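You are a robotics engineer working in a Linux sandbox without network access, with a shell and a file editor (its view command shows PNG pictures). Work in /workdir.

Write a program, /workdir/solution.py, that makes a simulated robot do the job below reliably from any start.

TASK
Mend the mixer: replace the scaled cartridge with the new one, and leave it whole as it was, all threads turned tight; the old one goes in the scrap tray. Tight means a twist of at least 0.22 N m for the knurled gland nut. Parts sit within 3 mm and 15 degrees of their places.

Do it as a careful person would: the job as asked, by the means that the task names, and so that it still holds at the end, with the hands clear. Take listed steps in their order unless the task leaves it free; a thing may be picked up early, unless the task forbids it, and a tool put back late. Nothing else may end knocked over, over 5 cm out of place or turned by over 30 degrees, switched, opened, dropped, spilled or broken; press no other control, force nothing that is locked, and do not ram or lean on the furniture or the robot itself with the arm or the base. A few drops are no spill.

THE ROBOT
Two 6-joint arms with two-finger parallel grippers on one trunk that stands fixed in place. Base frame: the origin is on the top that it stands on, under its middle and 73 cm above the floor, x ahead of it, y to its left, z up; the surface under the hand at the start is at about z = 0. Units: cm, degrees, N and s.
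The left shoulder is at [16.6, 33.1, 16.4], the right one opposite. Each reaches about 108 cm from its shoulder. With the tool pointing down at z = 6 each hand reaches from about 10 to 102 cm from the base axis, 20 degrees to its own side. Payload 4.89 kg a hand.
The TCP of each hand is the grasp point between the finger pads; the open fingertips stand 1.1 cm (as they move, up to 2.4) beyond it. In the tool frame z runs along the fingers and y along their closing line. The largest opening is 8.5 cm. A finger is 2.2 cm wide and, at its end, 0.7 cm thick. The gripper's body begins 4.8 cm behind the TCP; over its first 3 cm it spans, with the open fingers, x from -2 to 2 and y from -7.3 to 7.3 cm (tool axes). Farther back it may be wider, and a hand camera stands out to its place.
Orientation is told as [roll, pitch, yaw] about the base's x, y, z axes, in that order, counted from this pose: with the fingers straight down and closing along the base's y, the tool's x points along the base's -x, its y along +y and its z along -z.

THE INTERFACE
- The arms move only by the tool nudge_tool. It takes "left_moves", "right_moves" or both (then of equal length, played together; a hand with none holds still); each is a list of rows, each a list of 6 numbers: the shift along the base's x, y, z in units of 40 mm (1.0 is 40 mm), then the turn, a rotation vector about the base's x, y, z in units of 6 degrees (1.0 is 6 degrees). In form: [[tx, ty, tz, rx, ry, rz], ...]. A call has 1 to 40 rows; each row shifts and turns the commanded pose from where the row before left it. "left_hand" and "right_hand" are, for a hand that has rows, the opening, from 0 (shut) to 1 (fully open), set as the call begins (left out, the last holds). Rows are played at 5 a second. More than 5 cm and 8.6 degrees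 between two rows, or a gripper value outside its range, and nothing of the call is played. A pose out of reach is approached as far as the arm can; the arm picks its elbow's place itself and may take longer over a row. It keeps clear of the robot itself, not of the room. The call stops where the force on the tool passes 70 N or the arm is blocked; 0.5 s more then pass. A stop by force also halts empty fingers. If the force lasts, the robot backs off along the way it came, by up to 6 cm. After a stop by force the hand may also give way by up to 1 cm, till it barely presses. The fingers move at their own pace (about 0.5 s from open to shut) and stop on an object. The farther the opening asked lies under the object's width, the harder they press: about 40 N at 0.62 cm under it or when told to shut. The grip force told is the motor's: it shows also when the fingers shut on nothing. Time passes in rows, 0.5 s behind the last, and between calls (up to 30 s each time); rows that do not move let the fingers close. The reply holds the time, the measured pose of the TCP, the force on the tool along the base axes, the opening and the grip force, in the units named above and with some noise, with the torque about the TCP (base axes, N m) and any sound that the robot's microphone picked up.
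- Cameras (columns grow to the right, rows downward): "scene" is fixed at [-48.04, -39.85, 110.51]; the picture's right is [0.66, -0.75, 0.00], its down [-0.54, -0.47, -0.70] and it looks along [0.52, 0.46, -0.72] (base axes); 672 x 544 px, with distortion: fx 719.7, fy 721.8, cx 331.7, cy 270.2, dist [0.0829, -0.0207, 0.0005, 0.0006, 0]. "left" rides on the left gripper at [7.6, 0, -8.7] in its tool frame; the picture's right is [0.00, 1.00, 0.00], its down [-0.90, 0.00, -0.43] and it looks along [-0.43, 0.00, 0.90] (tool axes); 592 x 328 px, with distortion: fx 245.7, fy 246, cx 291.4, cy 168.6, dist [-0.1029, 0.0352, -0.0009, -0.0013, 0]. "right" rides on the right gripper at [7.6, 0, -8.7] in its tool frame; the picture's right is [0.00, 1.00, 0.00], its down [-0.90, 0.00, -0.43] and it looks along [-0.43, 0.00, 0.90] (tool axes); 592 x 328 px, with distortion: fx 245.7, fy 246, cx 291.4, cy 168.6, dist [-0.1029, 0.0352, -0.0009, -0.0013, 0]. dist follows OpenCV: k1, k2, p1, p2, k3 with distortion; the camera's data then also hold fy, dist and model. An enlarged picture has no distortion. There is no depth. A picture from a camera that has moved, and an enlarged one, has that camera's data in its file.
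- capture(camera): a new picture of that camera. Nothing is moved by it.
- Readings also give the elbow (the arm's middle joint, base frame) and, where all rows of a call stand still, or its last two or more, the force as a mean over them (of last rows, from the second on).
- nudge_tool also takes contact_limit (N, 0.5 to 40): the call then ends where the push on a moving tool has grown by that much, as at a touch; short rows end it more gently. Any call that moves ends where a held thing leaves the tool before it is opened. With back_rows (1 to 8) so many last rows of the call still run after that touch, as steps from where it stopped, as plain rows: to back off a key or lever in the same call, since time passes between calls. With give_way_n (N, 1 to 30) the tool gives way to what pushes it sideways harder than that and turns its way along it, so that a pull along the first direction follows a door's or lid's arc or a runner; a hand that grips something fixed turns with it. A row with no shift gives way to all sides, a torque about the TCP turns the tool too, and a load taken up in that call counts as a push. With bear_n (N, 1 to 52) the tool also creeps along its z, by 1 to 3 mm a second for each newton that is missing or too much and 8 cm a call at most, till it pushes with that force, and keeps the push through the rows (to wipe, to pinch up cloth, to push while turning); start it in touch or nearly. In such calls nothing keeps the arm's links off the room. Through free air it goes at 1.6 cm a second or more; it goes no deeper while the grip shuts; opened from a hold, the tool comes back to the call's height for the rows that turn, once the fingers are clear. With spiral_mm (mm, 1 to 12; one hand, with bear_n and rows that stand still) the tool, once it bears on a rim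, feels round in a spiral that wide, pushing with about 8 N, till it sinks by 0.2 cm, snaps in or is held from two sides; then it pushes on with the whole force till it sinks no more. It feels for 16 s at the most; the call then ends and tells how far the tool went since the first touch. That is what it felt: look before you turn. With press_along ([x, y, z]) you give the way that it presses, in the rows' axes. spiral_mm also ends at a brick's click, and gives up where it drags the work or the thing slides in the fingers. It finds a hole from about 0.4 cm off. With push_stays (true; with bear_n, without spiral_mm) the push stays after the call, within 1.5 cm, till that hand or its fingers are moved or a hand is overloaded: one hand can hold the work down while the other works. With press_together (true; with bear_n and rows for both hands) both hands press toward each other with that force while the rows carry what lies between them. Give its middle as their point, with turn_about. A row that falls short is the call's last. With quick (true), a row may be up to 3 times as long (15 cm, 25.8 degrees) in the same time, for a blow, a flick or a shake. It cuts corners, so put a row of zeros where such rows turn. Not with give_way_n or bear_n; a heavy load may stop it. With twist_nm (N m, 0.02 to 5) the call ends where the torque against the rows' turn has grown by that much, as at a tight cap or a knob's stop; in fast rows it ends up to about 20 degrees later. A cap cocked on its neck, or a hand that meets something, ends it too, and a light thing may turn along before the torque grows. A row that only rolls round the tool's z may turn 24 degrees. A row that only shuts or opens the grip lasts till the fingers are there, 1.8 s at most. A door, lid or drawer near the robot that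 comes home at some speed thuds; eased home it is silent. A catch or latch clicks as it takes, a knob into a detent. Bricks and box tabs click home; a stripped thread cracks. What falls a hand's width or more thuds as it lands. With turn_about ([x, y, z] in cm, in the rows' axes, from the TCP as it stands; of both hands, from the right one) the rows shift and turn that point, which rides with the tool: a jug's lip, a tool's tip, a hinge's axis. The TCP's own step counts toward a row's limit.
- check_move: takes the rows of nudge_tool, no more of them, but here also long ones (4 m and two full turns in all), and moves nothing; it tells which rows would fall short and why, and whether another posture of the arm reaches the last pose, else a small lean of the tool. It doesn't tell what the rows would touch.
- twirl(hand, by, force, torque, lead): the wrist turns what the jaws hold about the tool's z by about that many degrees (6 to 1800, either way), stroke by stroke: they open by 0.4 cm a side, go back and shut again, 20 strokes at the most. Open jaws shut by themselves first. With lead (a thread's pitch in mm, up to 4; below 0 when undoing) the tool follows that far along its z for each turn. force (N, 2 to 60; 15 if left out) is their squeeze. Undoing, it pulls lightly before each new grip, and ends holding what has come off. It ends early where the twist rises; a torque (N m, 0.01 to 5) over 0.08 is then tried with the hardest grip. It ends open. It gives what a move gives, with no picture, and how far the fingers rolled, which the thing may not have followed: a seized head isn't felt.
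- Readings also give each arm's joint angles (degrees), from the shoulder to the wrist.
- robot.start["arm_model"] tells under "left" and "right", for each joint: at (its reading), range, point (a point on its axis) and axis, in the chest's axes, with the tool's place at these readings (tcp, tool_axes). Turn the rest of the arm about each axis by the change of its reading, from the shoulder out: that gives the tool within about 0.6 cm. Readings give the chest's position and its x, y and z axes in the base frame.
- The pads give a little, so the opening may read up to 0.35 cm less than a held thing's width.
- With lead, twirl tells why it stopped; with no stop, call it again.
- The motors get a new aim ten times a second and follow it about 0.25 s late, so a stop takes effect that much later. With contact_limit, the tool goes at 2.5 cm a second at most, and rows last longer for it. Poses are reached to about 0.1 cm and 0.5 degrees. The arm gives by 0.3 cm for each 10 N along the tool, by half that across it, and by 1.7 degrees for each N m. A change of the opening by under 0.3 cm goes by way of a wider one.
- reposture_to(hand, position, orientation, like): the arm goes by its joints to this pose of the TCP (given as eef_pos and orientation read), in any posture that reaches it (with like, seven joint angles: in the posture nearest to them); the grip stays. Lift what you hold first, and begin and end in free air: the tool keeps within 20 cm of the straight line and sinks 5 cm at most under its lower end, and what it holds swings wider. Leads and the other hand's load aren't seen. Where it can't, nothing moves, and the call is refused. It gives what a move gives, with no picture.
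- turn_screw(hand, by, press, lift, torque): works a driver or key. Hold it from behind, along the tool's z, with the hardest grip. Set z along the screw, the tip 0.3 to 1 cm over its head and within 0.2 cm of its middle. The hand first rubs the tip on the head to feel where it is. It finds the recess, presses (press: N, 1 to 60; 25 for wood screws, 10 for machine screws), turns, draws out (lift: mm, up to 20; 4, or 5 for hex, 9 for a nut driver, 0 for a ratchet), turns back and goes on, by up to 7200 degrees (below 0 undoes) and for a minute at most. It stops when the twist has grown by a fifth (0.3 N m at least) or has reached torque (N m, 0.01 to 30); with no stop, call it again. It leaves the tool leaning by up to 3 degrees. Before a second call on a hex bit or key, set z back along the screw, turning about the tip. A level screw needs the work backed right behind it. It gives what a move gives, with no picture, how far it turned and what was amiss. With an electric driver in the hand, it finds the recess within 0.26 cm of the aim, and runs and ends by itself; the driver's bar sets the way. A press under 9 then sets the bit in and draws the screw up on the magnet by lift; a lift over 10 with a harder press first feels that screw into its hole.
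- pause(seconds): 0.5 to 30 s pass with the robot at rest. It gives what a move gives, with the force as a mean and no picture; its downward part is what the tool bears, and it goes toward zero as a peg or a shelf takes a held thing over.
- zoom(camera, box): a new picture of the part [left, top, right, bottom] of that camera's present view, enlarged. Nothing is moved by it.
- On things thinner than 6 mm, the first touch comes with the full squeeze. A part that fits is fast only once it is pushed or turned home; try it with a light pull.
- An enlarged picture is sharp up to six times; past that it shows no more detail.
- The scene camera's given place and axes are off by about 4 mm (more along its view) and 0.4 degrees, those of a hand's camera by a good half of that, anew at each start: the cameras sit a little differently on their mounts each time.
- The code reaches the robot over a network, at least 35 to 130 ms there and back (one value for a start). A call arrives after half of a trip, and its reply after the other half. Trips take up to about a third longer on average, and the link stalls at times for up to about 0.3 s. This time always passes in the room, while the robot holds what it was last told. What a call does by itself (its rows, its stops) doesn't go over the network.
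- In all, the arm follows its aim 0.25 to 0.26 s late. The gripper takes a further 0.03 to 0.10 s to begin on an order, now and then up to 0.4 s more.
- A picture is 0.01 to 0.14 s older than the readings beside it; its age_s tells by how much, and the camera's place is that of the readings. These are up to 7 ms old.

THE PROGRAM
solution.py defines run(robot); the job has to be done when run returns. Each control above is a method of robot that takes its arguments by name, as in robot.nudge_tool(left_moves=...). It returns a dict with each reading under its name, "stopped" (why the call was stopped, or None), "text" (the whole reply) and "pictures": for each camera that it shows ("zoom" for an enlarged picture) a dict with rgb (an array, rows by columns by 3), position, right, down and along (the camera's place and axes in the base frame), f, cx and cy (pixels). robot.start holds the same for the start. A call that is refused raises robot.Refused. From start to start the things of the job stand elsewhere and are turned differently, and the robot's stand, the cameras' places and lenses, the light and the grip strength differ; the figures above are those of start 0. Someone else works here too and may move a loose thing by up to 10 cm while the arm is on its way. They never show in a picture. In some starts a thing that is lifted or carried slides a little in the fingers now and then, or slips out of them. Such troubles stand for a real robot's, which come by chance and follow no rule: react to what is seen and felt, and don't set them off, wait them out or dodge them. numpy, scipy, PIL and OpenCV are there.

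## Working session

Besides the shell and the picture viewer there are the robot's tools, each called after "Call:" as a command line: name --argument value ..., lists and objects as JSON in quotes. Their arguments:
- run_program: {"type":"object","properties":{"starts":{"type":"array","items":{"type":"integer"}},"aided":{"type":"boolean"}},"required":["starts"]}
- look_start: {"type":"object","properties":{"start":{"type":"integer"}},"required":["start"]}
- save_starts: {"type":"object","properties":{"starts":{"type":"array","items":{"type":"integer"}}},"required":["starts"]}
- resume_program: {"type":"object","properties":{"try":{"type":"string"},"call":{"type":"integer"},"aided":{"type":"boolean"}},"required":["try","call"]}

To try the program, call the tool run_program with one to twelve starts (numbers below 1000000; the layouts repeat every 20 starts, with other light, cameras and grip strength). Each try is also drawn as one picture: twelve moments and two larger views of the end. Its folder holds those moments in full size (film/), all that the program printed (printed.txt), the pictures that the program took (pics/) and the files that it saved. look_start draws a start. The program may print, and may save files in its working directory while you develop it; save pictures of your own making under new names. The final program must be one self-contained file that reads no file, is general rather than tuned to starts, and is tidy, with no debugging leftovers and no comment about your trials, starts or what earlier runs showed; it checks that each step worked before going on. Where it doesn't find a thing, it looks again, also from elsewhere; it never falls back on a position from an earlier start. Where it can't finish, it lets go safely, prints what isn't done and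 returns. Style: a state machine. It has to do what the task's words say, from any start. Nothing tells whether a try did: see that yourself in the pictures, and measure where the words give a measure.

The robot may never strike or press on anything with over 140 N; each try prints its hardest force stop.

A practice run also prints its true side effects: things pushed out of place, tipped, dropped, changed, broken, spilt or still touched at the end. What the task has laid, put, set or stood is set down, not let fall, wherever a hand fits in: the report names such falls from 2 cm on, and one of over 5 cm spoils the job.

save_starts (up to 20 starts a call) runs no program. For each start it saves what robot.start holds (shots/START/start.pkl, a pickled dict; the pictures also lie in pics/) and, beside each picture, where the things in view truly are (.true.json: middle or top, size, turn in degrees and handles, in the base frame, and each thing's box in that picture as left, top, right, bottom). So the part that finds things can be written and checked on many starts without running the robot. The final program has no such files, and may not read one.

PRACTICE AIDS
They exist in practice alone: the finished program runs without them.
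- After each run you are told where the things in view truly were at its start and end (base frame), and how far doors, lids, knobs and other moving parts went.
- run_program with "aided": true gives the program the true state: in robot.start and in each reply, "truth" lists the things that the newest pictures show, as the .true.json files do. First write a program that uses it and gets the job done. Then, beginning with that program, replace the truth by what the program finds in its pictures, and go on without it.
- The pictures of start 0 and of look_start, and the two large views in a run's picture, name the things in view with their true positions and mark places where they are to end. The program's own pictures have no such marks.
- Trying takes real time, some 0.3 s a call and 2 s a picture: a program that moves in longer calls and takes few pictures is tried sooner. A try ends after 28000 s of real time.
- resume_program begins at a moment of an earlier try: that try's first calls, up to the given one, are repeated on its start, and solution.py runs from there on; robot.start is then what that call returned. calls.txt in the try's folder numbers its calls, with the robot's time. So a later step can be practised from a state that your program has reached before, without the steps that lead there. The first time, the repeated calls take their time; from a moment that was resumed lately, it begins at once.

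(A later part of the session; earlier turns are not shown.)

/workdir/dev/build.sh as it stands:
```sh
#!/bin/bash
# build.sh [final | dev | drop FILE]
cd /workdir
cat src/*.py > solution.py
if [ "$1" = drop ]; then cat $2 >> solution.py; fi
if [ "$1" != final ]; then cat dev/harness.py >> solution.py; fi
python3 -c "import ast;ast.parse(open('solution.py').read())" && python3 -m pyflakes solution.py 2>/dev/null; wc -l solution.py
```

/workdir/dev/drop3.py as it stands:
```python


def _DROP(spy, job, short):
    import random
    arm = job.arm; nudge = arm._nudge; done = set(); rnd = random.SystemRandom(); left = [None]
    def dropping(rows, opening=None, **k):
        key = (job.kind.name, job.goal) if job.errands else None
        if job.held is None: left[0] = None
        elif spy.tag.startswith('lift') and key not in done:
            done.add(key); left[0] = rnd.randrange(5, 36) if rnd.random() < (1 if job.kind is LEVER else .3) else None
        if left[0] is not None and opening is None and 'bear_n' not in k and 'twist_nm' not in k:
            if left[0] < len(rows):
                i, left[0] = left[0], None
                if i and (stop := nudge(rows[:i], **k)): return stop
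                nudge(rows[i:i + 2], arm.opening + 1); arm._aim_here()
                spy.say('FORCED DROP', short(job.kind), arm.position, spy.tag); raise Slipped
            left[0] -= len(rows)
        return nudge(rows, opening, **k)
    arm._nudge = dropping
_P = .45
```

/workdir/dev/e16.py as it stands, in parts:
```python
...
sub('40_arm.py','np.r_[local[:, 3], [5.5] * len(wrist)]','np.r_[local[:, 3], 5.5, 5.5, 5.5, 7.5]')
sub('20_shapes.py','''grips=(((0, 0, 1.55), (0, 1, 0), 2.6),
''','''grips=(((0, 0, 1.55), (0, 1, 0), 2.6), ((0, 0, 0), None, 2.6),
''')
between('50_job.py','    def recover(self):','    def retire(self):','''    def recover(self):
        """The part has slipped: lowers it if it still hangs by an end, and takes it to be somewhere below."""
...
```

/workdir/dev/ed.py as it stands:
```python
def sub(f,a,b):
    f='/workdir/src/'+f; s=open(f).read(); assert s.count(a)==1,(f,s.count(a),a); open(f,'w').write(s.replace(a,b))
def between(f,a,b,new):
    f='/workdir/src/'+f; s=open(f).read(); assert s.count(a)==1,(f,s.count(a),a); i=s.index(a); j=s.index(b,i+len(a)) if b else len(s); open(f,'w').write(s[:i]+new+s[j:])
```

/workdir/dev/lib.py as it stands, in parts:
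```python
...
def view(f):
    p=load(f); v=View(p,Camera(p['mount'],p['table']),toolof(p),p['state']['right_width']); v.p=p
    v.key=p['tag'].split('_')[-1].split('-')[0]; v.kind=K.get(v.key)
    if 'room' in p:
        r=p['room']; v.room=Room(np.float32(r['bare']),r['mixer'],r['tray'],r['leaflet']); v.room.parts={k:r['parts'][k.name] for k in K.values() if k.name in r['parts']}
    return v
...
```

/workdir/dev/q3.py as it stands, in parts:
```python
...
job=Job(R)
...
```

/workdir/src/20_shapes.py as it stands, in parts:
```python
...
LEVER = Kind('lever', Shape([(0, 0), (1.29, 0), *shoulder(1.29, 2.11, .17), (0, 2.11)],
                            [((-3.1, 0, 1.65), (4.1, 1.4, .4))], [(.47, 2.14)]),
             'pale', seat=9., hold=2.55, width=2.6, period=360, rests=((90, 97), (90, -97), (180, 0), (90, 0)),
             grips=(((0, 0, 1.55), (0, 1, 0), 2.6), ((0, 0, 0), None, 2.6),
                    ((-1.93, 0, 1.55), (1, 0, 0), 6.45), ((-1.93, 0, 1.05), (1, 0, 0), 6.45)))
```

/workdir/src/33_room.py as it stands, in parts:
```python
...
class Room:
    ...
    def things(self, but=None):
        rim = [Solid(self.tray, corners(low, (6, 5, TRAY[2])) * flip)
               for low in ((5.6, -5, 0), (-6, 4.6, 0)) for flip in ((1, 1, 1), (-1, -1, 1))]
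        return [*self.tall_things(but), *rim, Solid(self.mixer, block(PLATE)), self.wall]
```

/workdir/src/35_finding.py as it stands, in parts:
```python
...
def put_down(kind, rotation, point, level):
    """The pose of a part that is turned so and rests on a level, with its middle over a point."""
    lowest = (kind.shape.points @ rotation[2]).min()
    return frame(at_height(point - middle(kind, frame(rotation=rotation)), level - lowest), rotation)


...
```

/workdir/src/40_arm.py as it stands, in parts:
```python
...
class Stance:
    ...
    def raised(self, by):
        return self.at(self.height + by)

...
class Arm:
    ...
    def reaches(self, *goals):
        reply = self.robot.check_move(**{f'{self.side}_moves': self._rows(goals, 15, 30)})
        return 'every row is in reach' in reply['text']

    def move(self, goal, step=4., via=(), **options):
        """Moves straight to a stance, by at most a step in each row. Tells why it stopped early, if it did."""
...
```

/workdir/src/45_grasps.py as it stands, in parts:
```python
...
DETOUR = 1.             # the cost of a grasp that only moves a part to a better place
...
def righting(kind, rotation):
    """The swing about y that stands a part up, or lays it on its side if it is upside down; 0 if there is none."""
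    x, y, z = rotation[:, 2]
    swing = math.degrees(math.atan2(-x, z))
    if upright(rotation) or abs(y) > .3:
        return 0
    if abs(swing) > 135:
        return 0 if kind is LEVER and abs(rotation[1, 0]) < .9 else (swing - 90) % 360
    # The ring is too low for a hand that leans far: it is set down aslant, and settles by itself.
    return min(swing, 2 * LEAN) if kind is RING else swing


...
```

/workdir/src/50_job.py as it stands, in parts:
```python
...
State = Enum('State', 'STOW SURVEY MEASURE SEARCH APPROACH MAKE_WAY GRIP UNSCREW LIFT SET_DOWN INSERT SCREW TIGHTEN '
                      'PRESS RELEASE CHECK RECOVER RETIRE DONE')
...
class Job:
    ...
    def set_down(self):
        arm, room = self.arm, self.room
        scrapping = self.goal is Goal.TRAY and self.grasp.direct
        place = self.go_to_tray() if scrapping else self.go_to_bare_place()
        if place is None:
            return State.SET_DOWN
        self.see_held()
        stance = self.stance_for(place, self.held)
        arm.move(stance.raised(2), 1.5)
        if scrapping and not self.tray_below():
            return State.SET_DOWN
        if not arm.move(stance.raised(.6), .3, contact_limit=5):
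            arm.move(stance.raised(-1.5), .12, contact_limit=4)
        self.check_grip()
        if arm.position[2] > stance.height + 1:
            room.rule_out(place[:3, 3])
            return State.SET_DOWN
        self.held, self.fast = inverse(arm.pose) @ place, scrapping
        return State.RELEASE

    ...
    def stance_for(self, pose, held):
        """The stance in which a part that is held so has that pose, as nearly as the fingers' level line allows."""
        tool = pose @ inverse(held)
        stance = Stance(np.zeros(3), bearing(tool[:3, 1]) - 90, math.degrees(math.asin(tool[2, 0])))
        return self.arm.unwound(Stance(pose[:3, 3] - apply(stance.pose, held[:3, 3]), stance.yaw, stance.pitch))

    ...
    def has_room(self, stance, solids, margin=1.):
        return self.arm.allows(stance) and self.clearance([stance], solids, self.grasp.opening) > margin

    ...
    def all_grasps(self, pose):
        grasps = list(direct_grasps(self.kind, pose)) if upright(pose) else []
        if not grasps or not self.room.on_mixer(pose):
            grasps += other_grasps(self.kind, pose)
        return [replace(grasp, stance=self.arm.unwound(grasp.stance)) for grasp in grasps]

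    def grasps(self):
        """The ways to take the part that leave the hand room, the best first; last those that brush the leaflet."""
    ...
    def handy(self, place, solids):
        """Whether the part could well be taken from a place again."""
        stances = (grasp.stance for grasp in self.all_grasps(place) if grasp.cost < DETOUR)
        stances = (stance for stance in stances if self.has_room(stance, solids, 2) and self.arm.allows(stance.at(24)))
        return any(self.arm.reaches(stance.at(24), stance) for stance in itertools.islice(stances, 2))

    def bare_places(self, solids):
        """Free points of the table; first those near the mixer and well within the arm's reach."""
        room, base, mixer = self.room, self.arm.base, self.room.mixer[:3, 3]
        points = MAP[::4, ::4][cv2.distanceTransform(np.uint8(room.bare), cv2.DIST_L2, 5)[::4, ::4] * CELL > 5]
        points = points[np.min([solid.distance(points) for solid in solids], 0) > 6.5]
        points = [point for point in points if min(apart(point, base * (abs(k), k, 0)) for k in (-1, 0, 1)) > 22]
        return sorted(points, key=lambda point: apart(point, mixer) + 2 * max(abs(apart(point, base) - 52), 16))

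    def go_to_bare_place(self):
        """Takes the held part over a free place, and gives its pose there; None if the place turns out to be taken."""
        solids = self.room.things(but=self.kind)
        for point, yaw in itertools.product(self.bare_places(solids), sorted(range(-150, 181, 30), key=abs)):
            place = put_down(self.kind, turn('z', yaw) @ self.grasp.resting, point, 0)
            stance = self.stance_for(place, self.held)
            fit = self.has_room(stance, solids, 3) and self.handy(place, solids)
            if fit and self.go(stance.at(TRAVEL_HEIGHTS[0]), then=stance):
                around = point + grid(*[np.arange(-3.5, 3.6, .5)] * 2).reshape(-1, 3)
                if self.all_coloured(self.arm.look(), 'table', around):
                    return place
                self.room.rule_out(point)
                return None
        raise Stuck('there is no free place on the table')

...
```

Call:
run_program --starts '[482,483,484,485,486,487,488,489,491,493,496,499]' --aided true

```text
start 482: the program ran to its end; ended at 721 s after 611 calls; force stops 0; side effects: none; picture: runs/054_start482/film.png
truly, at the start (base frame, cm): new cartridge middle [30.2, 32.4, 3.2], turned 69.0 degrees; mixer lever middle [32.0, 20.0, 10.0], turned -90.0 degrees; chrome dome middle [34.0, 20.0, 6.9], turned -90.0 degrees; scrap tray top [18.8, 4.2, 0.4], turned 100.0 degrees; mixer leaflet middle [54.5, 21.1, 13.3], turned -76.0 degrees; scrap tray middle [18.8, 4.2, 1.3], turned 100.0 degrees
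truly, at the end (base frame, cm): new cartridge middle [34.0, 20.0, 7.2], turned -92.0 degrees; mixer lever middle [32.1, 20.0, 10.0], turned -90.0 degrees; chrome dome middle [34.0, 20.0, 6.9], turned -90.0 degrees; scaled cartridge middle [19.0, 4.5, 3.6], turned -88.0 degrees; scrap tray top [18.8, 4.2, 0.4], turned 100.0 degrees; mixer leaflet middle [54.5, 21.1, 13.3], turned -76.0 degrees; scrap tray middle [18.8, 4.2, 1.3], turned 100.0 degrees
[230] The pressure ring slipped from the fingers.
[266] The gland nut is not seen where it was.
[388] The gland nut took a twist of 0.31 N m.
[433] The lever slipped from the fingers.
[459] The lever slipped from the fingers.
[611] Done: the mixer is whole with its new cartridge, and the scaled one is in the tray.
[611] t 720.5 real 599 extra: reco:ring-mix#230 sear:ring-mix#233 ap gr li in sear:nut-mix#266 ap reco:lever-mix#433 sear:lever-mix#436 ap ap gr li reco:lever-mix#459 sear:lever-mix#463 appr:lever-mix#467 gr li sear:lever-mix#490 appr:lever-mix#495 grip:lever-mix#501 lift:lever-mix#504 se re ch sear:lever-mix#517 appr:lever-mix#526 grip:lever-mix#532 lift:lever-mix#535 se re ch appr:lever-mix#585 grip:lever-mix#592 lift:lever-mix#595 in rele:lever-mix#607 chec:lever-mix#609

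start 483: the program ran to its end; ended at 830 s after 732 calls; force stops 0; side effects: none; picture: runs/054_start483/film.png
truly, at the start (base frame, cm): new cartridge middle [32.2, -2.4, 3.2], turned 123.0 degrees; mixer lever middle [32.0, 15.0, 10.0], turned -90.0 degrees; chrome dome middle [34.0, 15.0, 6.9], turned -90.0 degrees; scrap tray top [24.5, -13.9, 0.4], turned -55.0 degrees; mixer leaflet middle [55.2, 19.3, 13.3], turned -74.0 degrees; scrap tray middle [24.5, -13.9, 1.3], turned -55.0 degrees
truly, at the end (base frame, cm): new cartridge middle [34.0, 15.0, 7.2], turned 90.0 degrees; mixer lever middle [14.6, 19.6, 1.1], turned 53.0 degrees; chrome dome middle [34.0, 15.0, 6.9], turned -90.0 degrees; scaled cartridge middle [24.6, -13.5, 3.6], turned -88.0 degrees; scrap tray top [24.5, -13.9, 0.4], turned -55.0 degrees
[64] The lever slipped from the fingers.
[381] The gland nut took a twist of 0.26 N m.
[482] The gland nut took a twist of 0.26 N m.
[547] The gland nut took a twist of 0.29 N m.
[597] The lever slipped from the fingers.
[691] Gave up: a place is out of reach.
[732] Not done: lever fitted to the mixer.
[732] t 829.9 real 717 extra: reco:lever-tab#64 sear:lever-tab#67 sc ti sc ti reco:lever-mix#597 sear:lever-mix#600 ap gr li se sear:lever-mix#668 ap gr li se

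start 484: the program ran to its end; ended at 580 s after 453 calls; force stops 0; side effects: none; picture: runs/054_start484/film.png
truly, at the start (base frame, cm): new cartridge middle [12.4, -7.9, 3.2], turned -108.0 degrees; mixer lever middle [27.0, 10.0, 10.0], turned -90.0 degrees; chrome dome middle [29.0, 10.0, 6.9], turned -90.0 degrees; scrap tray top [28.6, -5.0, 0.4], turned 8.0 degrees; mixer leaflet middle [56.4, 0.1, 13.3], turned -88.0 degrees; scrap tray middle [28.6, -5.0, 1.3], turned 8.0 degrees
truly, at the end (base frame, cm): mixer lever middle [27.1, 10.0, 10.0], turned -90.0 degrees; chrome dome middle [29.0, 10.0, 6.9], turned -90.0 degrees; scaled cartridge middle [28.5, -5.0, 3.6], turned -92.0 degrees; scrap tray top [28.6, -5.0, 0.4], turned 8.0 degrees; scrap tray middle [28.6, -5.0, 1.3], turned 8.0 degrees; mixer leaflet middle [56.4, 0.1, 13.3], turned -88.0 degrees
[67] The lever slipped from the fingers.
[368] The gland nut took a twist of 0.37 N m.
[413] The lever slipped from the fingers.
[453] Done: the mixer is whole with its new cartridge, and the scaled one is in the tray.
[453] t 580.4 real 487 extra: reco:lever-tab#67 sear:lever-tab#70 reco:lever-mix#413 sear:lever-mix#416 ap ap gr li in

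start 485: the program ran to its end; ended at 826 s after 693 calls; force stops 0; side effects: none; picture: runs/054_start485/film.png
truly, at the start (base frame, cm): new cartridge middle [22.0, -6.4, 3.2], turned -164.0 degrees; mixer lever middle [32.0, 5.0, 10.0], turned -90.0 degrees; chrome dome middle [34.0, 5.0, 6.9], turned -90.0 degrees; scrap tray top [35.9, -16.3, 0.4], turned 29.0 degrees; mixer leaflet middle [60.2, 4.6, 13.3], turned -86.0 degrees; scrap tray middle [35.9, -16.3, 1.3], turned 29.0 degrees
truly, at the end (base frame, cm): mixer lever middle [32.1, 5.0, 10.0], turned -90.0 degrees; chrome dome middle [34.0, 5.0, 6.9], turned -90.0 degrees; scaled cartridge middle [35.8, -16.5, 3.6], turned -90.0 degrees; scrap tray top [35.9, -16.3, 0.4], turned 29.0 degrees; mixer leaflet middle [60.2, 4.6, 13.3], turned -86.0 degrees; scrap tray middle [35.9, -16.3, 1.3], turned 29.0 degrees
[62] The lever slipped from the fingers.
[214] The pressure ring slipped from the fingers.
[437] The gland nut took a twist of 0.23 N m.
[538] The gland nut took a twist of 0.25 N m.
[585] The gland nut took a twist of 0.28 N m.
[609] The dome slipped from the fingers.
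[662] The lever slipped from the fingers.
[693] Done: the mixer is whole with its new cartridge, and the scaled one is in the tray.
[693] t 825.9 real 732 extra: reco:lever-tab#62 sear:lever-tab#65 ap gr li se sear:lever-tab#91 ap gr li se re ch reco:ring-tab#214 sear:ring-tab#217 sc ti sc ti reco:dome-mix#609 sear:dome-mix#612 ap gr li in reco:lever-mix#662 sear:lever-mix#665 ap gr li in

start 486: the program ran to its end; ended at 567 s after 453 calls; force stops 0; side effects: none; picture: runs/054_start486/film.png
truly, at the start (base frame, cm): new cartridge middle [14.9, 3.9, 3.2], turned -138.0 degrees; mixer lever middle [22.0, 20.0, 10.0], turned -90.0 degrees; chrome dome middle [24.0, 20.0, 6.9], turned -90.0 degrees; scrap tray top [27.2, -2.4, 0.4], turned 5.0 degrees; mixer leaflet middle [45.9, 20.9, 13.3], turned -88.0 degrees; scrap tray middle [27.2, -2.4, 1.3], turned 5.0 degrees
truly, at the end (base frame, cm): mixer lever middle [22.0, 20.0, 10.0], turned -90.0 degrees; chrome dome middle [24.0, 20.0, 6.9], turned -89.0 degrees; scaled cartridge middle [27.6, -2.0, 3.6], turned -88.0 degrees; scrap tray top [27.2, -2.4, 0.4], turned 5.0 degrees; mixer leaflet middle [46.5, 21.1, 13.3], turned -86.0 degrees; scrap tray middle [27.2, -2.4, 1.3], turned 5.0 degrees
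[62] The lever slipped from the fingers.
[80] The dome slipped from the fingers.
[278] The gland nut slipped from the fingers.
[348] The gland nut took a twist of 0.34 N m.
[372] The dome slipped from the fingers.
[423] The lever slipped from the fingers.
[453] Done: the mixer is whole with its new cartridge, and the scaled one is in the tray.
[453] t 567.2 real 468 extra: reco:lever-tab#62 sear:lever-tab#65 reco:dome-tab#80 sear:dome-tab#83 ap gr li reco:nut-mix#278 sear:nut-mix#281 ap gr li in reco:dome-mix#372 sear:dome-mix#375 ap gr li in reco:lever-mix#423 sear:lever-mix#426 ap gr li in

start 487: the program ran to its end; ended at 908 s after 809 calls; force stops 0; side effects: none; picture: runs/054_start487/film.png
truly, at the start (base frame, cm): new cartridge middle [28.5, 32.4, 3.2], turned -173.0 degrees; mixer lever middle [32.0, 20.0, 10.0], turned -90.0 degrees; chrome dome middle [34.0, 20.0, 6.9], turned -90.0 degrees; scrap tray top [31.5, -2.2, 0.4], turned -70.0 degrees; mixer leaflet middle [57.2, 14.3, 13.3], turned -85.0 degrees; scrap tray middle [31.5, -2.2, 1.3], turned -70.0 degrees
truly, at the end (base frame, cm): mixer lever middle [32.0, 20.0, 10.0], turned -90.0 degrees; chrome dome middle [34.0, 20.0, 6.9], turned 45.0 degrees; scaled cartridge middle [31.5, -2.2, 3.6], turned -88.0 degrees; scrap tray top [31.6, -2.4, 0.4], turned -68.0 degrees; mixer leaflet middle [57.3, 14.3, 13.3], turned -85.0 degrees; scrap tray middle [31.6, -2.4, 1.3], turned -68.0 degrees
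[60] The lever slipped from the fingers.
[132] The gland nut slipped from the fingers.
[424] The gland nut took a twist of 0.30 N m.
[444] The dome slipped from the fingers.
[614] The lever slipped from the fingers.
[627] The lever is not seen where it was.
[809] Done: the mixer is whole with its new cartridge, and the scaled one is in the tray.
[809] t 908.2 real 773 extra: reco:lever-tab#60 sear:lever-tab#63 reco:nut-tab#132 sear:nut-tab#135 ap gr li se sear:nut-tab#163 ap gr li se re ch reco:dome-mix#444 sear:dome-mix#447 ap gr li sear:dome-mix#488 ap appr:dome-mix#497 gr li se re ch appr:dome-mix#575 grip:dome-mix#582 lift:dome-mix#585 in re ch reco:lever-mix#614 sear:lever-mix#617 ap sear:lever-mix#627 ap gr li sear:lever-mix#655 appr:lever-mix#660 gr li se re ch sear:lever-mix#718 appr:lever-mix#723 grip:lever-mix#729 lift:lever-mix#732 se re ch appr:lever-mix#782 grip:lever-mix#789 lift:lever-mix#793 rele:lever-mix#805 chec:lever-mix#807

start 488: the program ran to its end; ended at 239 s after 171 calls; force stops 0; side effects: none; picture: runs/054_start488/film.png
truly, at the start (base frame, cm): new cartridge middle [29.1, 8.8, 3.2], turned 67.0 degrees; mixer lever middle [27.0, 20.0, 10.0], turned -90.0 degrees; chrome dome middle [29.0, 20.0, 6.9], turned -90.0 degrees; scrap tray top [29.1, -13.8, 0.4], turned -68.0 degrees; mixer leaflet middle [49.6, 15.9, 13.3], turned -90.0 degrees; scrap tray middle [29.1, -13.8, 1.3], turned -68.0 degrees
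truly, at the end (base frame, cm): new cartridge middle [20.8, 11.3, 1.3], turned -161.0 degrees; mixer lever middle [11.7, 1.4, 1.1], turned 105.0 degrees; chrome dome middle [29.0, 20.0, 6.9], turned -90.0 degrees; scaled cartridge middle [29.0, 20.0, 7.2], turned -90.0 degrees; scrap tray top [29.1, -13.8, 0.4], turned -68.0 degrees; scrap tray middle [29.1, -13.8, 1.3], turned -68.0 degrees; mixer leaflet middle [49.6, 15.9, 13.3], turned -90.0 degrees
[62] The lever slipped from the fingers.
[80] The lever slipped from the fingers.
[141] The lever slipped from the fingers.
[167] Gave up: there is no free place on the table.
[167] While letting go: there is no free place on the table.
[171] Not done: lever standing on the table; dome standing on the table; gland nut standing on the table; pressure ring standing on the table; scaled cartridge in the scrap tray; new cartridge fitted to the mixer; pressure ring fitted to the mixer; gland nut fitted to the mixer; dome fitted to the mixer; lever fitted to the mixer.
[171] t 238.9 real 199 extra: reco:lever-tab#62 sear:lever-tab#65 ap gr li reco:lever-tab#80 sear:lever-tab#83 ap gr li se se sear:lever-tab#121 appr:lever-tab#126 grip:lever-tab#132 lift:lever-tab#135 set_:lever-tab#138 reco:lever-tab#141 sear:lever-tab#144 appr:lever-tab#155 grip:lever-tab#161 lift:lever-tab#164 set_:lever-tab#167

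start 489: the program ran to its end; ended at 761 s after 744 calls; force stops 0; side effects: none; picture: runs/054_start489/film.png
truly, at the start (base frame, cm): new cartridge middle [24.0, -29.6, 3.2], turned -174.0 degrees; mixer lever middle [27.0, 5.0, 10.0], turned -90.0 degrees; chrome dome middle [29.0, 5.0, 6.9], turned -90.0 degrees; scrap tray top [34.5, -26.9, 0.4], turned -87.0 degrees; mixer leaflet middle [53.3, 9.3, 13.3], turned -100.0 degrees; scrap tray middle [34.5, -26.9, 1.3], turned -87.0 degrees
truly, at the end (base frame, cm): mixer lever middle [27.0, 5.0, 10.0], turned -90.0 degrees; chrome dome middle [29.0, 5.0, 6.9], turned -89.0 degrees; scaled cartridge middle [34.5, -26.5, 3.6], turned -90.0 degrees; scrap tray top [34.5, -26.9, 0.4], turned -87.0 degrees; mixer leaflet middle [53.3, 9.3, 13.3], turned -100.0 degrees; scrap tray middle [34.5, -26.9, 1.3], turned -87.0 degrees
[63] The lever slipped from the fingers.
[222] The new cartridge slipped from the fingers.
[481] The gland nut slipped from the fingers.
[640] The gland nut took a twist of 0.46 N m.
[685] The lever slipped from the fingers.
[744] Done: the mixer is whole with its new cartridge, and the scaled one is in the tray.
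[744] t 760.6 real 648 extra: reco:lever-tab#63 sear:lever-tab#66 reco:new-mix#222 sear:new-mix#225 ap gr li sear:new-mix#361 ap gr li se re ch appr:new-mix#410 grip:new-mix#417 lift:new-mix#420 re ch reco:nut-mix#481 sear:nut-mix#484 ap gr li in reco:lever-mix#685 sear:lever-mix#688 ap gr li ap gr li in re ch

start 491: the program ran to its end; ended at 842 s after 662 calls; force stops 0; side effects: none; picture: runs/054_start491/film.png
truly, at the start (base frame, cm): new cartridge middle [20.2, 1.1, 3.2], turned 40.0 degrees; mixer lever middle [32.0, 5.0, 10.0], turned -90.0 degrees; chrome dome middle [34.0, 5.0, 6.9], turned -90.0 degrees; scrap tray top [33.5, -22.1, 0.4], turned -170.0 degrees; mixer leaflet middle [54.7, 9.6, 13.3], turned -94.0 degrees; scrap tray middle [33.5, -22.1, 1.3], turned -170.0 degrees
truly, at the end (base frame, cm): mixer lever middle [32.1, 5.0, 10.0], turned -90.0 degrees; chrome dome middle [34.0, 5.0, 6.9], turned -89.0 degrees; scaled cartridge middle [33.6, -22.0, 3.6], turned -89.0 degrees; scrap tray top [33.5, -22.1, 0.4], turned -170.0 degrees; mixer leaflet middle [54.7, 9.6, 13.3], turned -94.0 degrees; scrap tray middle [33.5, -22.1, 1.3], turned -170.0 degrees
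[135] The gland nut slipped from the fingers.
[381] The gland nut took a twist of 0.20 N m.
[482] The gland nut took a twist of 0.23 N m.
[535] The gland nut took a twist of 0.27 N m.
[577] The lever slipped from the fingers.
[662] Done: the mixer is whole with its new cartridge, and the scaled one is in the tray.
[662] t 842.2 real 713 extra: reco:nut-tab#135 sear:nut-tab#138 sc ti sc ti reco:lever-mix#577 sear:lever-mix#580 ap gr li sear:lever-mix#606 ap gr li se re ch appr:lever-mix#636 grip:lever-mix#643 lift:lever-mix#646 re ch

start 493: the program ran to its end; ended at 639 s after 525 calls; force stops 0; side effects: none; picture: runs/054_start493/film.png
truly, at the start (base frame, cm): new cartridge middle [40.3, 10.0, 3.2], turned -34.0 degrees; mixer lever middle [32.0, 10.0, 10.0], turned -90.0 degrees; chrome dome middle [34.0, 10.0, 6.9], turned -90.0 degrees; mixer leaflet middle [56.4, 3.4, 13.3], turned -97.0 degrees; scrap tray middle [29.6, -11.3, 1.3], turned -64.0 degrees
truly, at the end (base frame, cm): mixer lever middle [32.0, 10.0, 10.0], turned -90.0 degrees; chrome dome middle [34.0, 10.0, 6.9], turned -89.0 degrees; scaled cartridge middle [29.5, -11.1, 3.6], turned -89.0 degrees; scrap tray top [29.6, -11.3, 0.4], turned -64.0 degrees; mixer leaflet middle [56.4, 3.4, 13.3], turned -97.0 degrees; scrap tray middle [29.6, -11.3, 1.3], turned -64.0 degrees
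[60] The lever slipped from the fingers.
[158] The pressure ring slipped from the fingers.
[378] The gland nut took a twist of 0.28 N m.
[394] The dome slipped from the fingers.
[442] The lever slipped from the fingers.
[525] Done: the mixer is whole with its new cartridge, and the scaled one is in the tray.
[525] t 639.4 real 542 extra: reco:lever-tab#60 sear:lever-tab#63 reco:ring-tab#158 sear:ring-tab#161 reco:dome-mix#394 sear:dome-mix#397 ap gr li reco:lever-mix#442 sear:lever-mix#445 ap gr li sear:lever-mix#471 ap gr li se re ch appr:lever-mix#499 grip:lever-mix#506 lift:lever-mix#509 in re ch

start 496: the program ran to its end; ended at 706 s after 568 calls; force stops 0; side effects: none; picture: runs/054_start496/film.png
truly, at the start (base frame, cm): new cartridge middle [31.0, 12.4, 3.2], turned -164.0 degrees; mixer lever middle [22.0, 5.0, 10.0], turned -90.0 degrees; chrome dome middle [24.0, 5.0, 6.9], turned -90.0 degrees; mixer leaflet middle [46.8, 3.1, 13.3], turned -89.0 degrees; scrap tray middle [20.1, -16.0, 1.3], turned -61.0 degrees
truly, at the end (base frame, cm): mixer lever middle [22.0, 5.0, 10.0], turned -90.0 degrees; chrome dome middle [24.0, 5.0, 6.9], turned -90.0 degrees; scaled cartridge middle [20.0, -16.0, 3.6], turned -113.0 degrees; scrap tray top [20.1, -16.0, 0.4], turned -61.0 degrees; mixer leaflet middle [46.8, 3.1, 13.3], turned -89.0 degrees; scrap tray middle [20.1, -16.0, 1.3], turned -61.0 degrees
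[65] The lever slipped from the fingers.
[85] The dome slipped from the fingers.
[155] The gland nut slipped from the fingers.
[200] The scaled cartridge slipped from the fingers.
[271] The new cartridge slipped from the fingers.
[398] The gland nut slipped from the fingers.
[468] The gland nut took a twist of 0.45 N m.
[511] The lever slipped from the fingers.
[568] Done: the mixer is whole with its new cartridge, and the scaled one is in the tray.
[568] t 706.0 real 568 extra: reco:lever-tab#65 sear:lever-tab#68 reco:dome-tab#85 sear:dome-tab#88 ap gr li reco:nut-tab#155 sear:nut-tab#158 reco:scaled-tra#200 sear:scaled-tra#203 ap gr li se ap gr li se re ch reco:new-mix#271 sear:new-mix#274 ap gr li sear:new-mix#305 ap gr li se re ch appr:new-mix#333 grip:new-mix#340 lift:new-mix#343 in re ch reco:nut-mix#398 sear:nut-mix#401 ap gr li in reco:lever-mix#511 sear:lever-mix#514 ap gr li ap gr li re ch

start 499: the program ran to its end; ended at 723 s after 616 calls; force stops 0; side effects: none; picture: runs/054_start499/film.png
truly, at the start (base frame, cm): new cartridge middle [40.4, 5.2, 3.2], turned 158.0 degrees; mixer lever middle [32.0, 20.0, 10.0], turned -90.0 degrees; chrome dome middle [34.0, 20.0, 6.9], turned -90.0 degrees; scrap tray top [31.4, -8.7, 0.4], turned -52.0 degrees; mixer leaflet middle [58.1, 14.5, 13.3], turned -84.0 degrees; scrap tray middle [31.4, -8.7, 1.3], turned -52.0 degrees
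truly, at the end (base frame, cm): mixer lever middle [32.0, 20.0, 10.0], turned -90.0 degrees; chrome dome middle [34.0, 20.0, 6.9], turned -90.0 degrees; scaled cartridge middle [31.4, -8.5, 3.6], turned 130.0 degrees; scrap tray top [31.4, -8.7, 0.4], turned -52.0 degrees; mixer leaflet middle [58.1, 14.5, 13.3], turned -84.0 degrees; scrap tray middle [31.4, -8.7, 1.3], turned -52.0 degrees
[64] The lever slipped from the fingers.
[183] The scaled cartridge slipped from the fingers.
[417] The gland nut took a twist of 0.43 N m.
[459] The lever slipped from the fingers.
[616] Done: the mixer is whole with its new cartridge, and the scaled one is in the tray.
[616] t 722.5 real 612 extra: reco:lever-tab#64 sear:lever-tab#67 reco:scaled-tra#183 sear:scaled-tra#186 ap gr li se sear:scaled-tra#212 ap gr li se re ch appr:scaled-tra#242 grip:scaled-tra#249 lift:scaled-tra#252 set_:scaled-tra#255 re ch reco:lever-mix#459 sear:lever-mix#462 ap gr li sear:lever-mix#525 ap gr li se re ch appr:lever-mix#590 grip:lever-mix#597 lift:lever-mix#600 re ch
```

```bash
cd /workdir; grep -l "leant" runs/054*/log.txt; grep -B22 -A8 "Gave up" runs/054_start483/log.txt | cut -c1-230 | uniq; tail -12 runs/054_start483/log.txt | cut -c1-200; echo ======; awk '/FORCED DROP/{f=1} f' runs/054_start488/log.txt | grep -v "zoom\|capture\|None\|   check" | cut -c1-200 | grep "^## [A-Z]\|hand: 0.0\|limit\|stopped\|heard\|in_hand\|lever 0.[6-9]"
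```

```text
677 zoom approach_lever-mix
##    refit lever 0.67 foot [40.25 -9.96  1.3 ] tilt 89 yaw 58 | err [ 0.02  0.1  -0.09] tilt 90 dyaw 87 (0.1s)
##    find_resting lever 0.67 foot [40.24 -9.96  1.29] tilt 88 yaw 58 | err [ 0.02  0.1  -0.1 ] tilt 90 dyaw 87 (1.2s)
678 nudge {moves: 4, hand: 0.99} t=787.5 p=[37.43, -10.47, 6.01] o=[0.1, -30.2, -32.5] F=[1.4, 0.5, -0.7] T=-0.02 w=8.53 gf=0.1 
679 zoom approach_lever-mix
##    refit lever 0.67 foot [40.22 -9.95  1.3 ] tilt 89 yaw 58 | err [-0.    0.1  -0.08] tilt 90 dyaw 87 (0.1s)
##    find_resting lever 0.67 foot [40.22 -9.95  1.3 ] tilt 89 yaw 58 | err [-0.    0.1  -0.08] tilt 90 dyaw 87 (1.1s)
## GRIP lever-mix 3 t 787.5
680 nudge {moves: 1, hand: 0.99} t=789.7 p=[37.43, -10.47, 5.99] o=[0.1, -30.2, -32.0] F=[0.4, -0.8, 0.5] T=0.04 w=8.53 gf=0.1 
681 nudge {moves: 14, contact_limit: 6} t=793.1 p=[37.29, -10.39, 2.11] o=[0.1, -30.2, -32.0] F=[-0.9, 0.3, 0.9] T=-0.02 w=8.53 gf=0.1 
682 nudge {moves: 1, hand: 0.0} t=794.7 p=[37.29, -10.37, 2.14] o=[0.2, -30.3, -32.0] F=[0.2, -0.4, 3.5] T=0.0 w=6.53 gf=29.7 
## LIFT lever-mix 3 t 794.7
683 nudge {moves: 5} t=796.3 p=[37.32, -10.59, 3.53] o=[0.2, -30.2, -32.0] F=[-0.6, -0.6, -1.4] T=0.02 w=6.53 gf=29.4 
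684 nudge {moves: 9} t=798.7 p=[37.32, -10.53, 15.92] o=[0.2, -30.2, -32.0] F=[0.6, -0.5, -1.6] T=0.01 w=6.53 gf=29.7 
685 zoom lift_lever-mix
##    find_in_hand lever 0.63 foot [ 40.29 -10.05  15.08] tilt 89 yaw 59 | err [-0.02  0.07  0.01] tilt 90 dyaw 89 (0.1s)
## SET_DOWN lever-mix 3 t 798.7
688 nudge {moves: 25} t=805.0 p=[18.85, 21.75, 15.94] o=[0.0, 58.5, 89.4] F=[-0.3, -0.4, -0.9] T=-0.03 w=6.53 gf=30.1 
689 capture set_down_lever-mix
690 zoom set_down_lever-mix
##    find_in_hand lever 0.51 foot [16.83 20.92 13.29] tilt 3 yaw 172 | err [-0.16 -0.22 -0.36] tilt 1 dyaw -1 (0.0s)
691 nudge {moves: 8} t=807.0 p=[19.07, 21.97, 10.29] o=[0.2, 59.9, 88.9] F=[0.7, 0.1, -1.0] T=-0.02 w=6.53 gf=29.5 right hand out of reach, approached as far as the arm can: row 5 (row 5: the arm would meet the other arm; short by
## Gave up: a place is out of reach.
   check right hand would fall short: row 5 (row 5: the arm would meet the other arm; short by 8.8 cm and 0.0 degrees; another posture of the arm reaches the last pose)
   check right hand would fall short: row 4, 5, 6 (row 4: joint 3 at its end (1 is at the shoulder); short by 0.1 cm and 7.0 degrees; another posture of the arm reaches 
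   check right hand would fall short: row 5, 6, 7 (row 5: joint 3 at its end (1 is at the shoulder); short by 0.2 cm and 14.0 degrees; another posture of the arm reaches
   check right hand would fall short: row 2, 3, 4, 5, 6, 7, 8 (row 2: the arm would meet the other arm; short by 5.4 cm and 7.0 degrees; another posture of the arm reach
   check right hand would fall short: row 2, 3, 4, 5, 6, 7, 8 (row 2: the arm would meet the other arm; short by 12.9 cm and 13.0 degrees; another posture of the arm rea
   check right hand would fall short: row 1, 2, 3, 4 (row 1: the arm would meet the other arm; short by 2.0 cm and 16.0 degrees; another posture of the arm reaches the l
   check right hand would fall short: row 1, 2, 3, 4, 5, 6, 7 (row 1: the arm would meet the other arm; short by 2.3 cm and 21.0 degrees; another posture of the arm reac
   check right hand would fall short: row 5 (row 5: the arm would meet the other arm; short by 9.0 cm and 0.0 degrees; no clear posture reaches the last pose from here; 
   check right hand would fall short: row 1, 2, 3, 4, 5, 6, 7 (row 1: the arm would meet the other arm; short by 3.1 cm and 28.0 degrees; another posture of the arm reac
726 nudge {moves: 5} t=813.0 p=[18.87, 21.86, 15.98] o=[-0.1, 30.0, 89.0] F=[-0.3, 1.0, -0.6] T=-0.01 w=6.53 gf=29.2 
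727 nudge {moves: 10} t=815.7 p=[15.14, 20.57, 16.18] o=[-0.2, 61.4, 59.0] F=[0.1, 0.6, -0.9] T=0.0 w=6.53 gf=29.4 
728 capture set_down_lever-mix
729 nudge {moves: 40, contact_limit: 5} t=824.5 p=[15.09, 20.49, 4.18] o=[-0.1, 61.6, 59.1] F=[-0.1, -0.1, -0.7] T=0.03 w=6.53 gf=29.8 
730 nudge {moves: 10, contact_limit: 5} t=826.7 p=[15.18, 20.56, 2.28] o=[-0.1, 61.6, 59.1] F=[0.6, 0.1, -1.1] T=0.01 w=6.53 gf=29.8 stopped in row 8 (right hand): CONTACT
731 nudge {moves: 1, hand: 0.99} t=827.8 p=[15.18, 20.56, 2.28] o=[-0.1, 61.6, 59.1] F=[-0.6, -0.7, 0.4] T=0.01 w=8.55 gf=0.1 
## RETIRE lever-mix 0 t 827.8
732 nudge {moves: 7, hand: 1.0} t=829.9 p=[14.99, 20.49, 30.24] o=[-0.1, 29.9, 58.9] F=[0.6, -0.2, -1.2] T=0.0 w=8.55 gf=0.0 
## Not done: lever fitted to the mixer.
## t 829.9 real 717 extra: reco:lever-tab#64 sear:lever-tab#67 sc ti sc ti reco:lever-mix#597 sear:lever-mix#600 ap gr li se sear:lever-mix#668 ap gr li se
## {'nudge_tool': 307, 'check_move': 58, 'capture': 19, 'zoom': 73, 'pause': 212, 'check_move_no': 63}
======
## FORCED DROP lever [21.08  7.11 13.32] set_down_lever-tab
## RECOVER lever-tab 1 t 66.6
## The lever slipped from the fingers.
## SEARCH lever-tab 1 t 71.1
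##    find_resting lever 0.80 foot [27.97  6.56  2.14] tilt 180 yaw 155 | err [-0.08  0.05 -0.03] tilt 180 dyaw -180 (1.5s)
## APPROACH lever-tab 2 t 72.3
##    refit lever 0.60 foot [27.97  6.53  2.14] tilt 180 yaw 157 | err [-0.05  0.06 -0.03] tilt 180 dyaw -178 (0.1s)
##    find_resting lever 0.67 foot [27.97  6.52  2.14] tilt 180 yaw 153 | err [-0.11 -0.06 -0.03] tilt 180 dyaw 178 (1.4s)
##    refit lever 0.64 foot [27.97  6.52  2.14] tilt 180 yaw 152 | err [-0.13 -0.1  -0.03] tilt 180 dyaw 177 (0.1s)
##    find_resting lever 0.65 foot [27.96  6.5   2.14] tilt 180 yaw 152 | err [-0.14 -0.11 -0.03] tilt 180 dyaw 177 (1.4s)
## GRIP lever-tab 2 t 81.1
77 nudge {moves: 11, contact_limit: 6} t=86.2 p=[29.69, 5.36, 2.18] o=[0.4, -29.9, 61.6] F=[-0.3, -0.6, -0.3] T=-0.01 w=8.52 gf=0.1 
78 nudge {moves: 1, hand: 0.0} t=87.7 p=[29.68, 5.36, 2.21] o=[0.5, -29.9, 61.6] F=[0.8, 0.2, 0.1] T=-0.03 w=6.51 gf=40.4 
## LIFT lever-tab 2 t 87.7
80 nudge {moves: 9} t=92.1 p=[29.68, 5.29, 16.14] o=[0.5, -30.1, 61.6] F=[-0.4, 0.0, -0.7] T=-0.02 w=0.03 gf=32.1 heard: thud | stopped in row 9 (right hand): the held thing left the tool; the command
## RECOVER lever-tab 2 t 92.1
## The lever slipped from the fingers.
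## SEARCH lever-tab 2 t 96.8
##    find_resting lever 0.62 foot [32.49 -2.95  1.37] tilt 92 yaw -159 | err [-0.13 -0.11 -0.48] tilt 90 dyaw -87 (1.4s)
## APPROACH lever-tab 3 t 112.2
## GRIP lever-tab 3 t 126.6
103 nudge {moves: 12, contact_limit: 6} t=132.0 p=[32.52, -2.79, 2.54] o=[0.0, -0.1, 111.1] F=[0.3, -0.3, -0.1] T=-0.01 w=4.56 gf=0.0 
104 nudge {moves: 1, hand: 0.0} t=133.4 p=[32.49, -2.83, 2.51] o=[0.0, -0.1, 110.9] F=[0.4, 0.2, -0.1] T=0.0 w=2.51 gf=40.9 
## LIFT lever-tab 3 t 133.4
##    find_in_hand lever 0.43 foot [32.62 -3.06 14.95] tilt 90 yaw -160 | err [ 0.05 -0.09  0.04] tilt 90 dyaw -85 (0.1s)
## SET_DOWN lever-tab 2 t 137.1
## SET_DOWN lever-tab 3 t 142.1
##    find_in_hand lever 0.42 foot [30.68  1.86 14.91] tilt 90 yaw 30 | err [0.06 0.07 0.  ] tilt 89 dyaw -82 (0.1s)
118 nudge {moves: 5, contact_limit: 5} t=147.8 p=[30.43, 1.8, 3.1] o=[0.1, -0.2, -59.7] F=[-0.1, 0.2, -1.0] T=0.02 w=2.51 gf=40.8 
119 nudge {moves: 18, contact_limit: 4} t=149.8 p=[30.43, 1.81, 2.49] o=[0.1, -0.2, -59.7] F=[-0.8, 0.4, 0.7] T=0.0 w=2.51 gf=40.2 stopped in row 7 (right hand): CONTACT
## RELEASE lever-tab 1 t 149.8
## CHECK lever-tab 1 t 152.1
## SEARCH lever-tab 3 t 152.1
##    find_resting lever 0.69 foot [30.38  1.76  1.23] tilt 85 yaw 30 | err [ 0.07 -0.03 -0.15] tilt 90 dyaw -87 (1.4s)
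## APPROACH lever-tab 4 t 156.5
##    refit lever 0.65 foot [30.33  1.8   1.29] tilt 88 yaw 31 | err [ 0.04  0.01 -0.16] tilt 90 dyaw -86 (0.1s)
##    find_resting lever 0.65 foot [30.32  1.8   1.3 ] tilt 89 yaw 31 | err [ 0.04  0.01 -0.15] tilt 90 dyaw -86 (1.5s)
##    refit lever 0.65 foot [30.35  1.78  1.28] tilt 88 yaw 30 | err [ 0.05  0.   -0.15] tilt 90 dyaw -87 (0.1s)
##    find_resting lever 0.65 foot [30.35  1.79  1.29] tilt 88 yaw 30 | err [ 0.04  0.   -0.12] tilt 90 dyaw -87 (1.4s)
## GRIP lever-tab 4 t 165.8
134 nudge {moves: 15, contact_limit: 6} t=171.8 p=[29.7, -0.91, 1.95] o=[0.1, -29.9, 120.1] F=[0.3, 0.5, -0.2] T=0.02 w=8.53 gf=0.0 
135 nudge {moves: 1, hand: 0.0} t=173.4 p=[29.76, -0.92, 2.09] o=[0.0, -29.9, 120.2] F=[-0.2, -0.5, 6.9] T=-0.01 w=6.52 gf=40.5 
## LIFT lever-tab 4 t 173.4
##    find_in_hand lever 0.53 foot [30.36  1.96 15.35] tilt 87 yaw 29 | err [ 0.01 -0.   -0.04] tilt 90 dyaw -89 (0.1s)
## SET_DOWN lever-tab 4 t 177.5
141 nudge {moves: 28} t=180.2 p=[33.31, -6.95, 16.01] o=[0.3, -12.2, 75.9] F=[0.1, 0.2, 0.8] T=-0.02 w=0.02 gf=32.8 heard: thud | stopped in row 9 (right hand): the held thing left the tool; the comma
## RECOVER lever-tab 3 t 180.2
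## The lever slipped from the fingers.
## SEARCH lever-tab 4 t 184.9
##    find_resting lever 0.77 foot [13.57  1.93  2.14] tilt 180 yaw 14 | err [-0.    0.08 -0.03] tilt 180 dyaw 178 (1.7s)
## APPROACH lever-tab 5 t 198.7
##    refit lever 0.68 foot [13.56  1.88  2.14] tilt 180 yaw 18 | err [ 0.02 -0.1  -0.03] tilt 180 dyaw -178 (0.1s)
##    find_resting lever 0.65 foot [13.55  1.76  2.28] tilt 178 yaw 16 | err [ 0.03 -0.21  0.09] tilt 180 dyaw -180 (1.5s)
##    find_resting lever 0.60 foot [13.54  1.86  2.14] tilt 180 yaw -88 | err [ 1.77  2.39 -0.03] tilt 180 dyaw 76 (1.5s)
## GRIP lever-tab 5 t 210.0
163 nudge {moves: 6, contact_limit: 6} t=214.3 p=[13.6, 1.29, 3.85] o=[-0.3, -29.9, 90.2] F=[0.0, -0.9, 0.2] T=0.0 w=4.67 gf=0.1 
164 nudge {moves: 1, hand: 0.0} t=215.8 p=[13.61, 1.28, 3.88] o=[-0.4, -30.0, 90.2] F=[-0.2, -0.4, -0.1] T=0.01 w=2.62 gf=40.9 
## LIFT lever-tab 5 t 215.8
##    find_in_hand lever 0.41 foot [13.63  1.82 14.19] tilt 180 yaw 18 | err [-0.01 -0.18  0.03] tilt 180 dyaw -177 (0.1s)
## SET_DOWN lever-tab 5 t 219.5
## Gave up: there is no free place on the table.
## While letting go: there is no free place on the table.
168 nudge {moves: 40, contact_limit: 5} t=234.4 p=[13.55, 1.26, 3.98] o=[-0.3, -29.9, 90.2] F=[0.2, 0.0, -0.3] T=0.04 w=2.62 gf=40.7 
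169 nudge {moves: 10, contact_limit: 5} t=235.5 p=[13.56, 1.27, 3.89] o=[-0.4, -30.0, 90.2] F=[0.1, 0.1, 0.1] T=-0.01 w=2.62 gf=40.7 stopped in row 2 (right hand): CONTACT
## RETIRE lever-tab 0 t 236.8
## Not done: lever standing on the table; dome standing on the table; gland nut standing on the table; pressure ring standing on the table; scaled cartridge in the scrap tray; new cartridge fitted to 
```

```bash
cd /workdir/dev; cat > q5.py <<'E'
from q3 import *
v=view(glob.glob('/workdir/runs/054_start488/167*')[0]); job.room=v.room; job.errands=job.errands[1:]
pose=job.room.parts[LEVER]
for g in job.grasps()[:3]:
    place=put_down(LEVER,g.resting,np.array([35,-25,0.]),0)
    print(round(g.cost,2),g.width,round(g.stance.yaw),'righting grasps from where it would be put:',sum(h.cost<DETOUR for h in job.all_grasps(place)))
E
python3 q5.py; cat > e17.py <<'E'
from ed import *
sub('20_shapes.py','((0, 0, 0), None, 2.6),','((0, 0, 0), (1, 0, 0), 2.6), ((0, 0, 0), None, 2.6),')
sub('45_grasps.py','abs(rotation[1, 0]) < .9 ','abs(rotation[1, 0]) < .97 ')
sub('50_job.py','''        stance = self.stance_for(place, self.held)
        arm.move(stance.raised(2), 1.5)
''','''        stance = self.stance_for(place, self.held)
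        if not arm.reaches(stance):
            return State.SET_DOWN
        arm.move(stance.raised(2), 1.5)
''')
sub('50_job.py','''        solids = self.room.things(but=self.kind)
        for point, yaw in itertools.product(self.bare_places(solids), sorted(range(-150, 181, 30), key=abs)):
''','''        solids, yaws = self.room.things(but=self.kind), sorted(range(-150, 181, 30), key=abs)
        for choosy, point, yaw in itertools.product((True, False), self.bare_places(solids), yaws):
''')
sub('50_job.py','fit = self.has_room(stance, solids, 3) and self.handy(place, solids)','fit = self.has_room(stance, solids, 3 if choosy else 1.5) and (not choosy or self.handy(place, solids))')
E
python3 e17.py; echo after; python3 q5.py; cd ..; dev/build.sh drop dev/drop3.py; cat src/*.py | awk 'length>120'
```

```text
0.08 2.6 90 righting grasps from where it would be put: 0
0.09 2.6 -90 righting grasps from where it would be put: 0
0.1 2.6 120 righting grasps from where it would be put: 1
after
0.02 2.6 109 righting grasps from where it would be put: 1
0.03 2.6 -71 righting grasps from where it would be put: 1
0.12 2.6 120 righting grasps from where it would be put: 1
1657 solution.py
```

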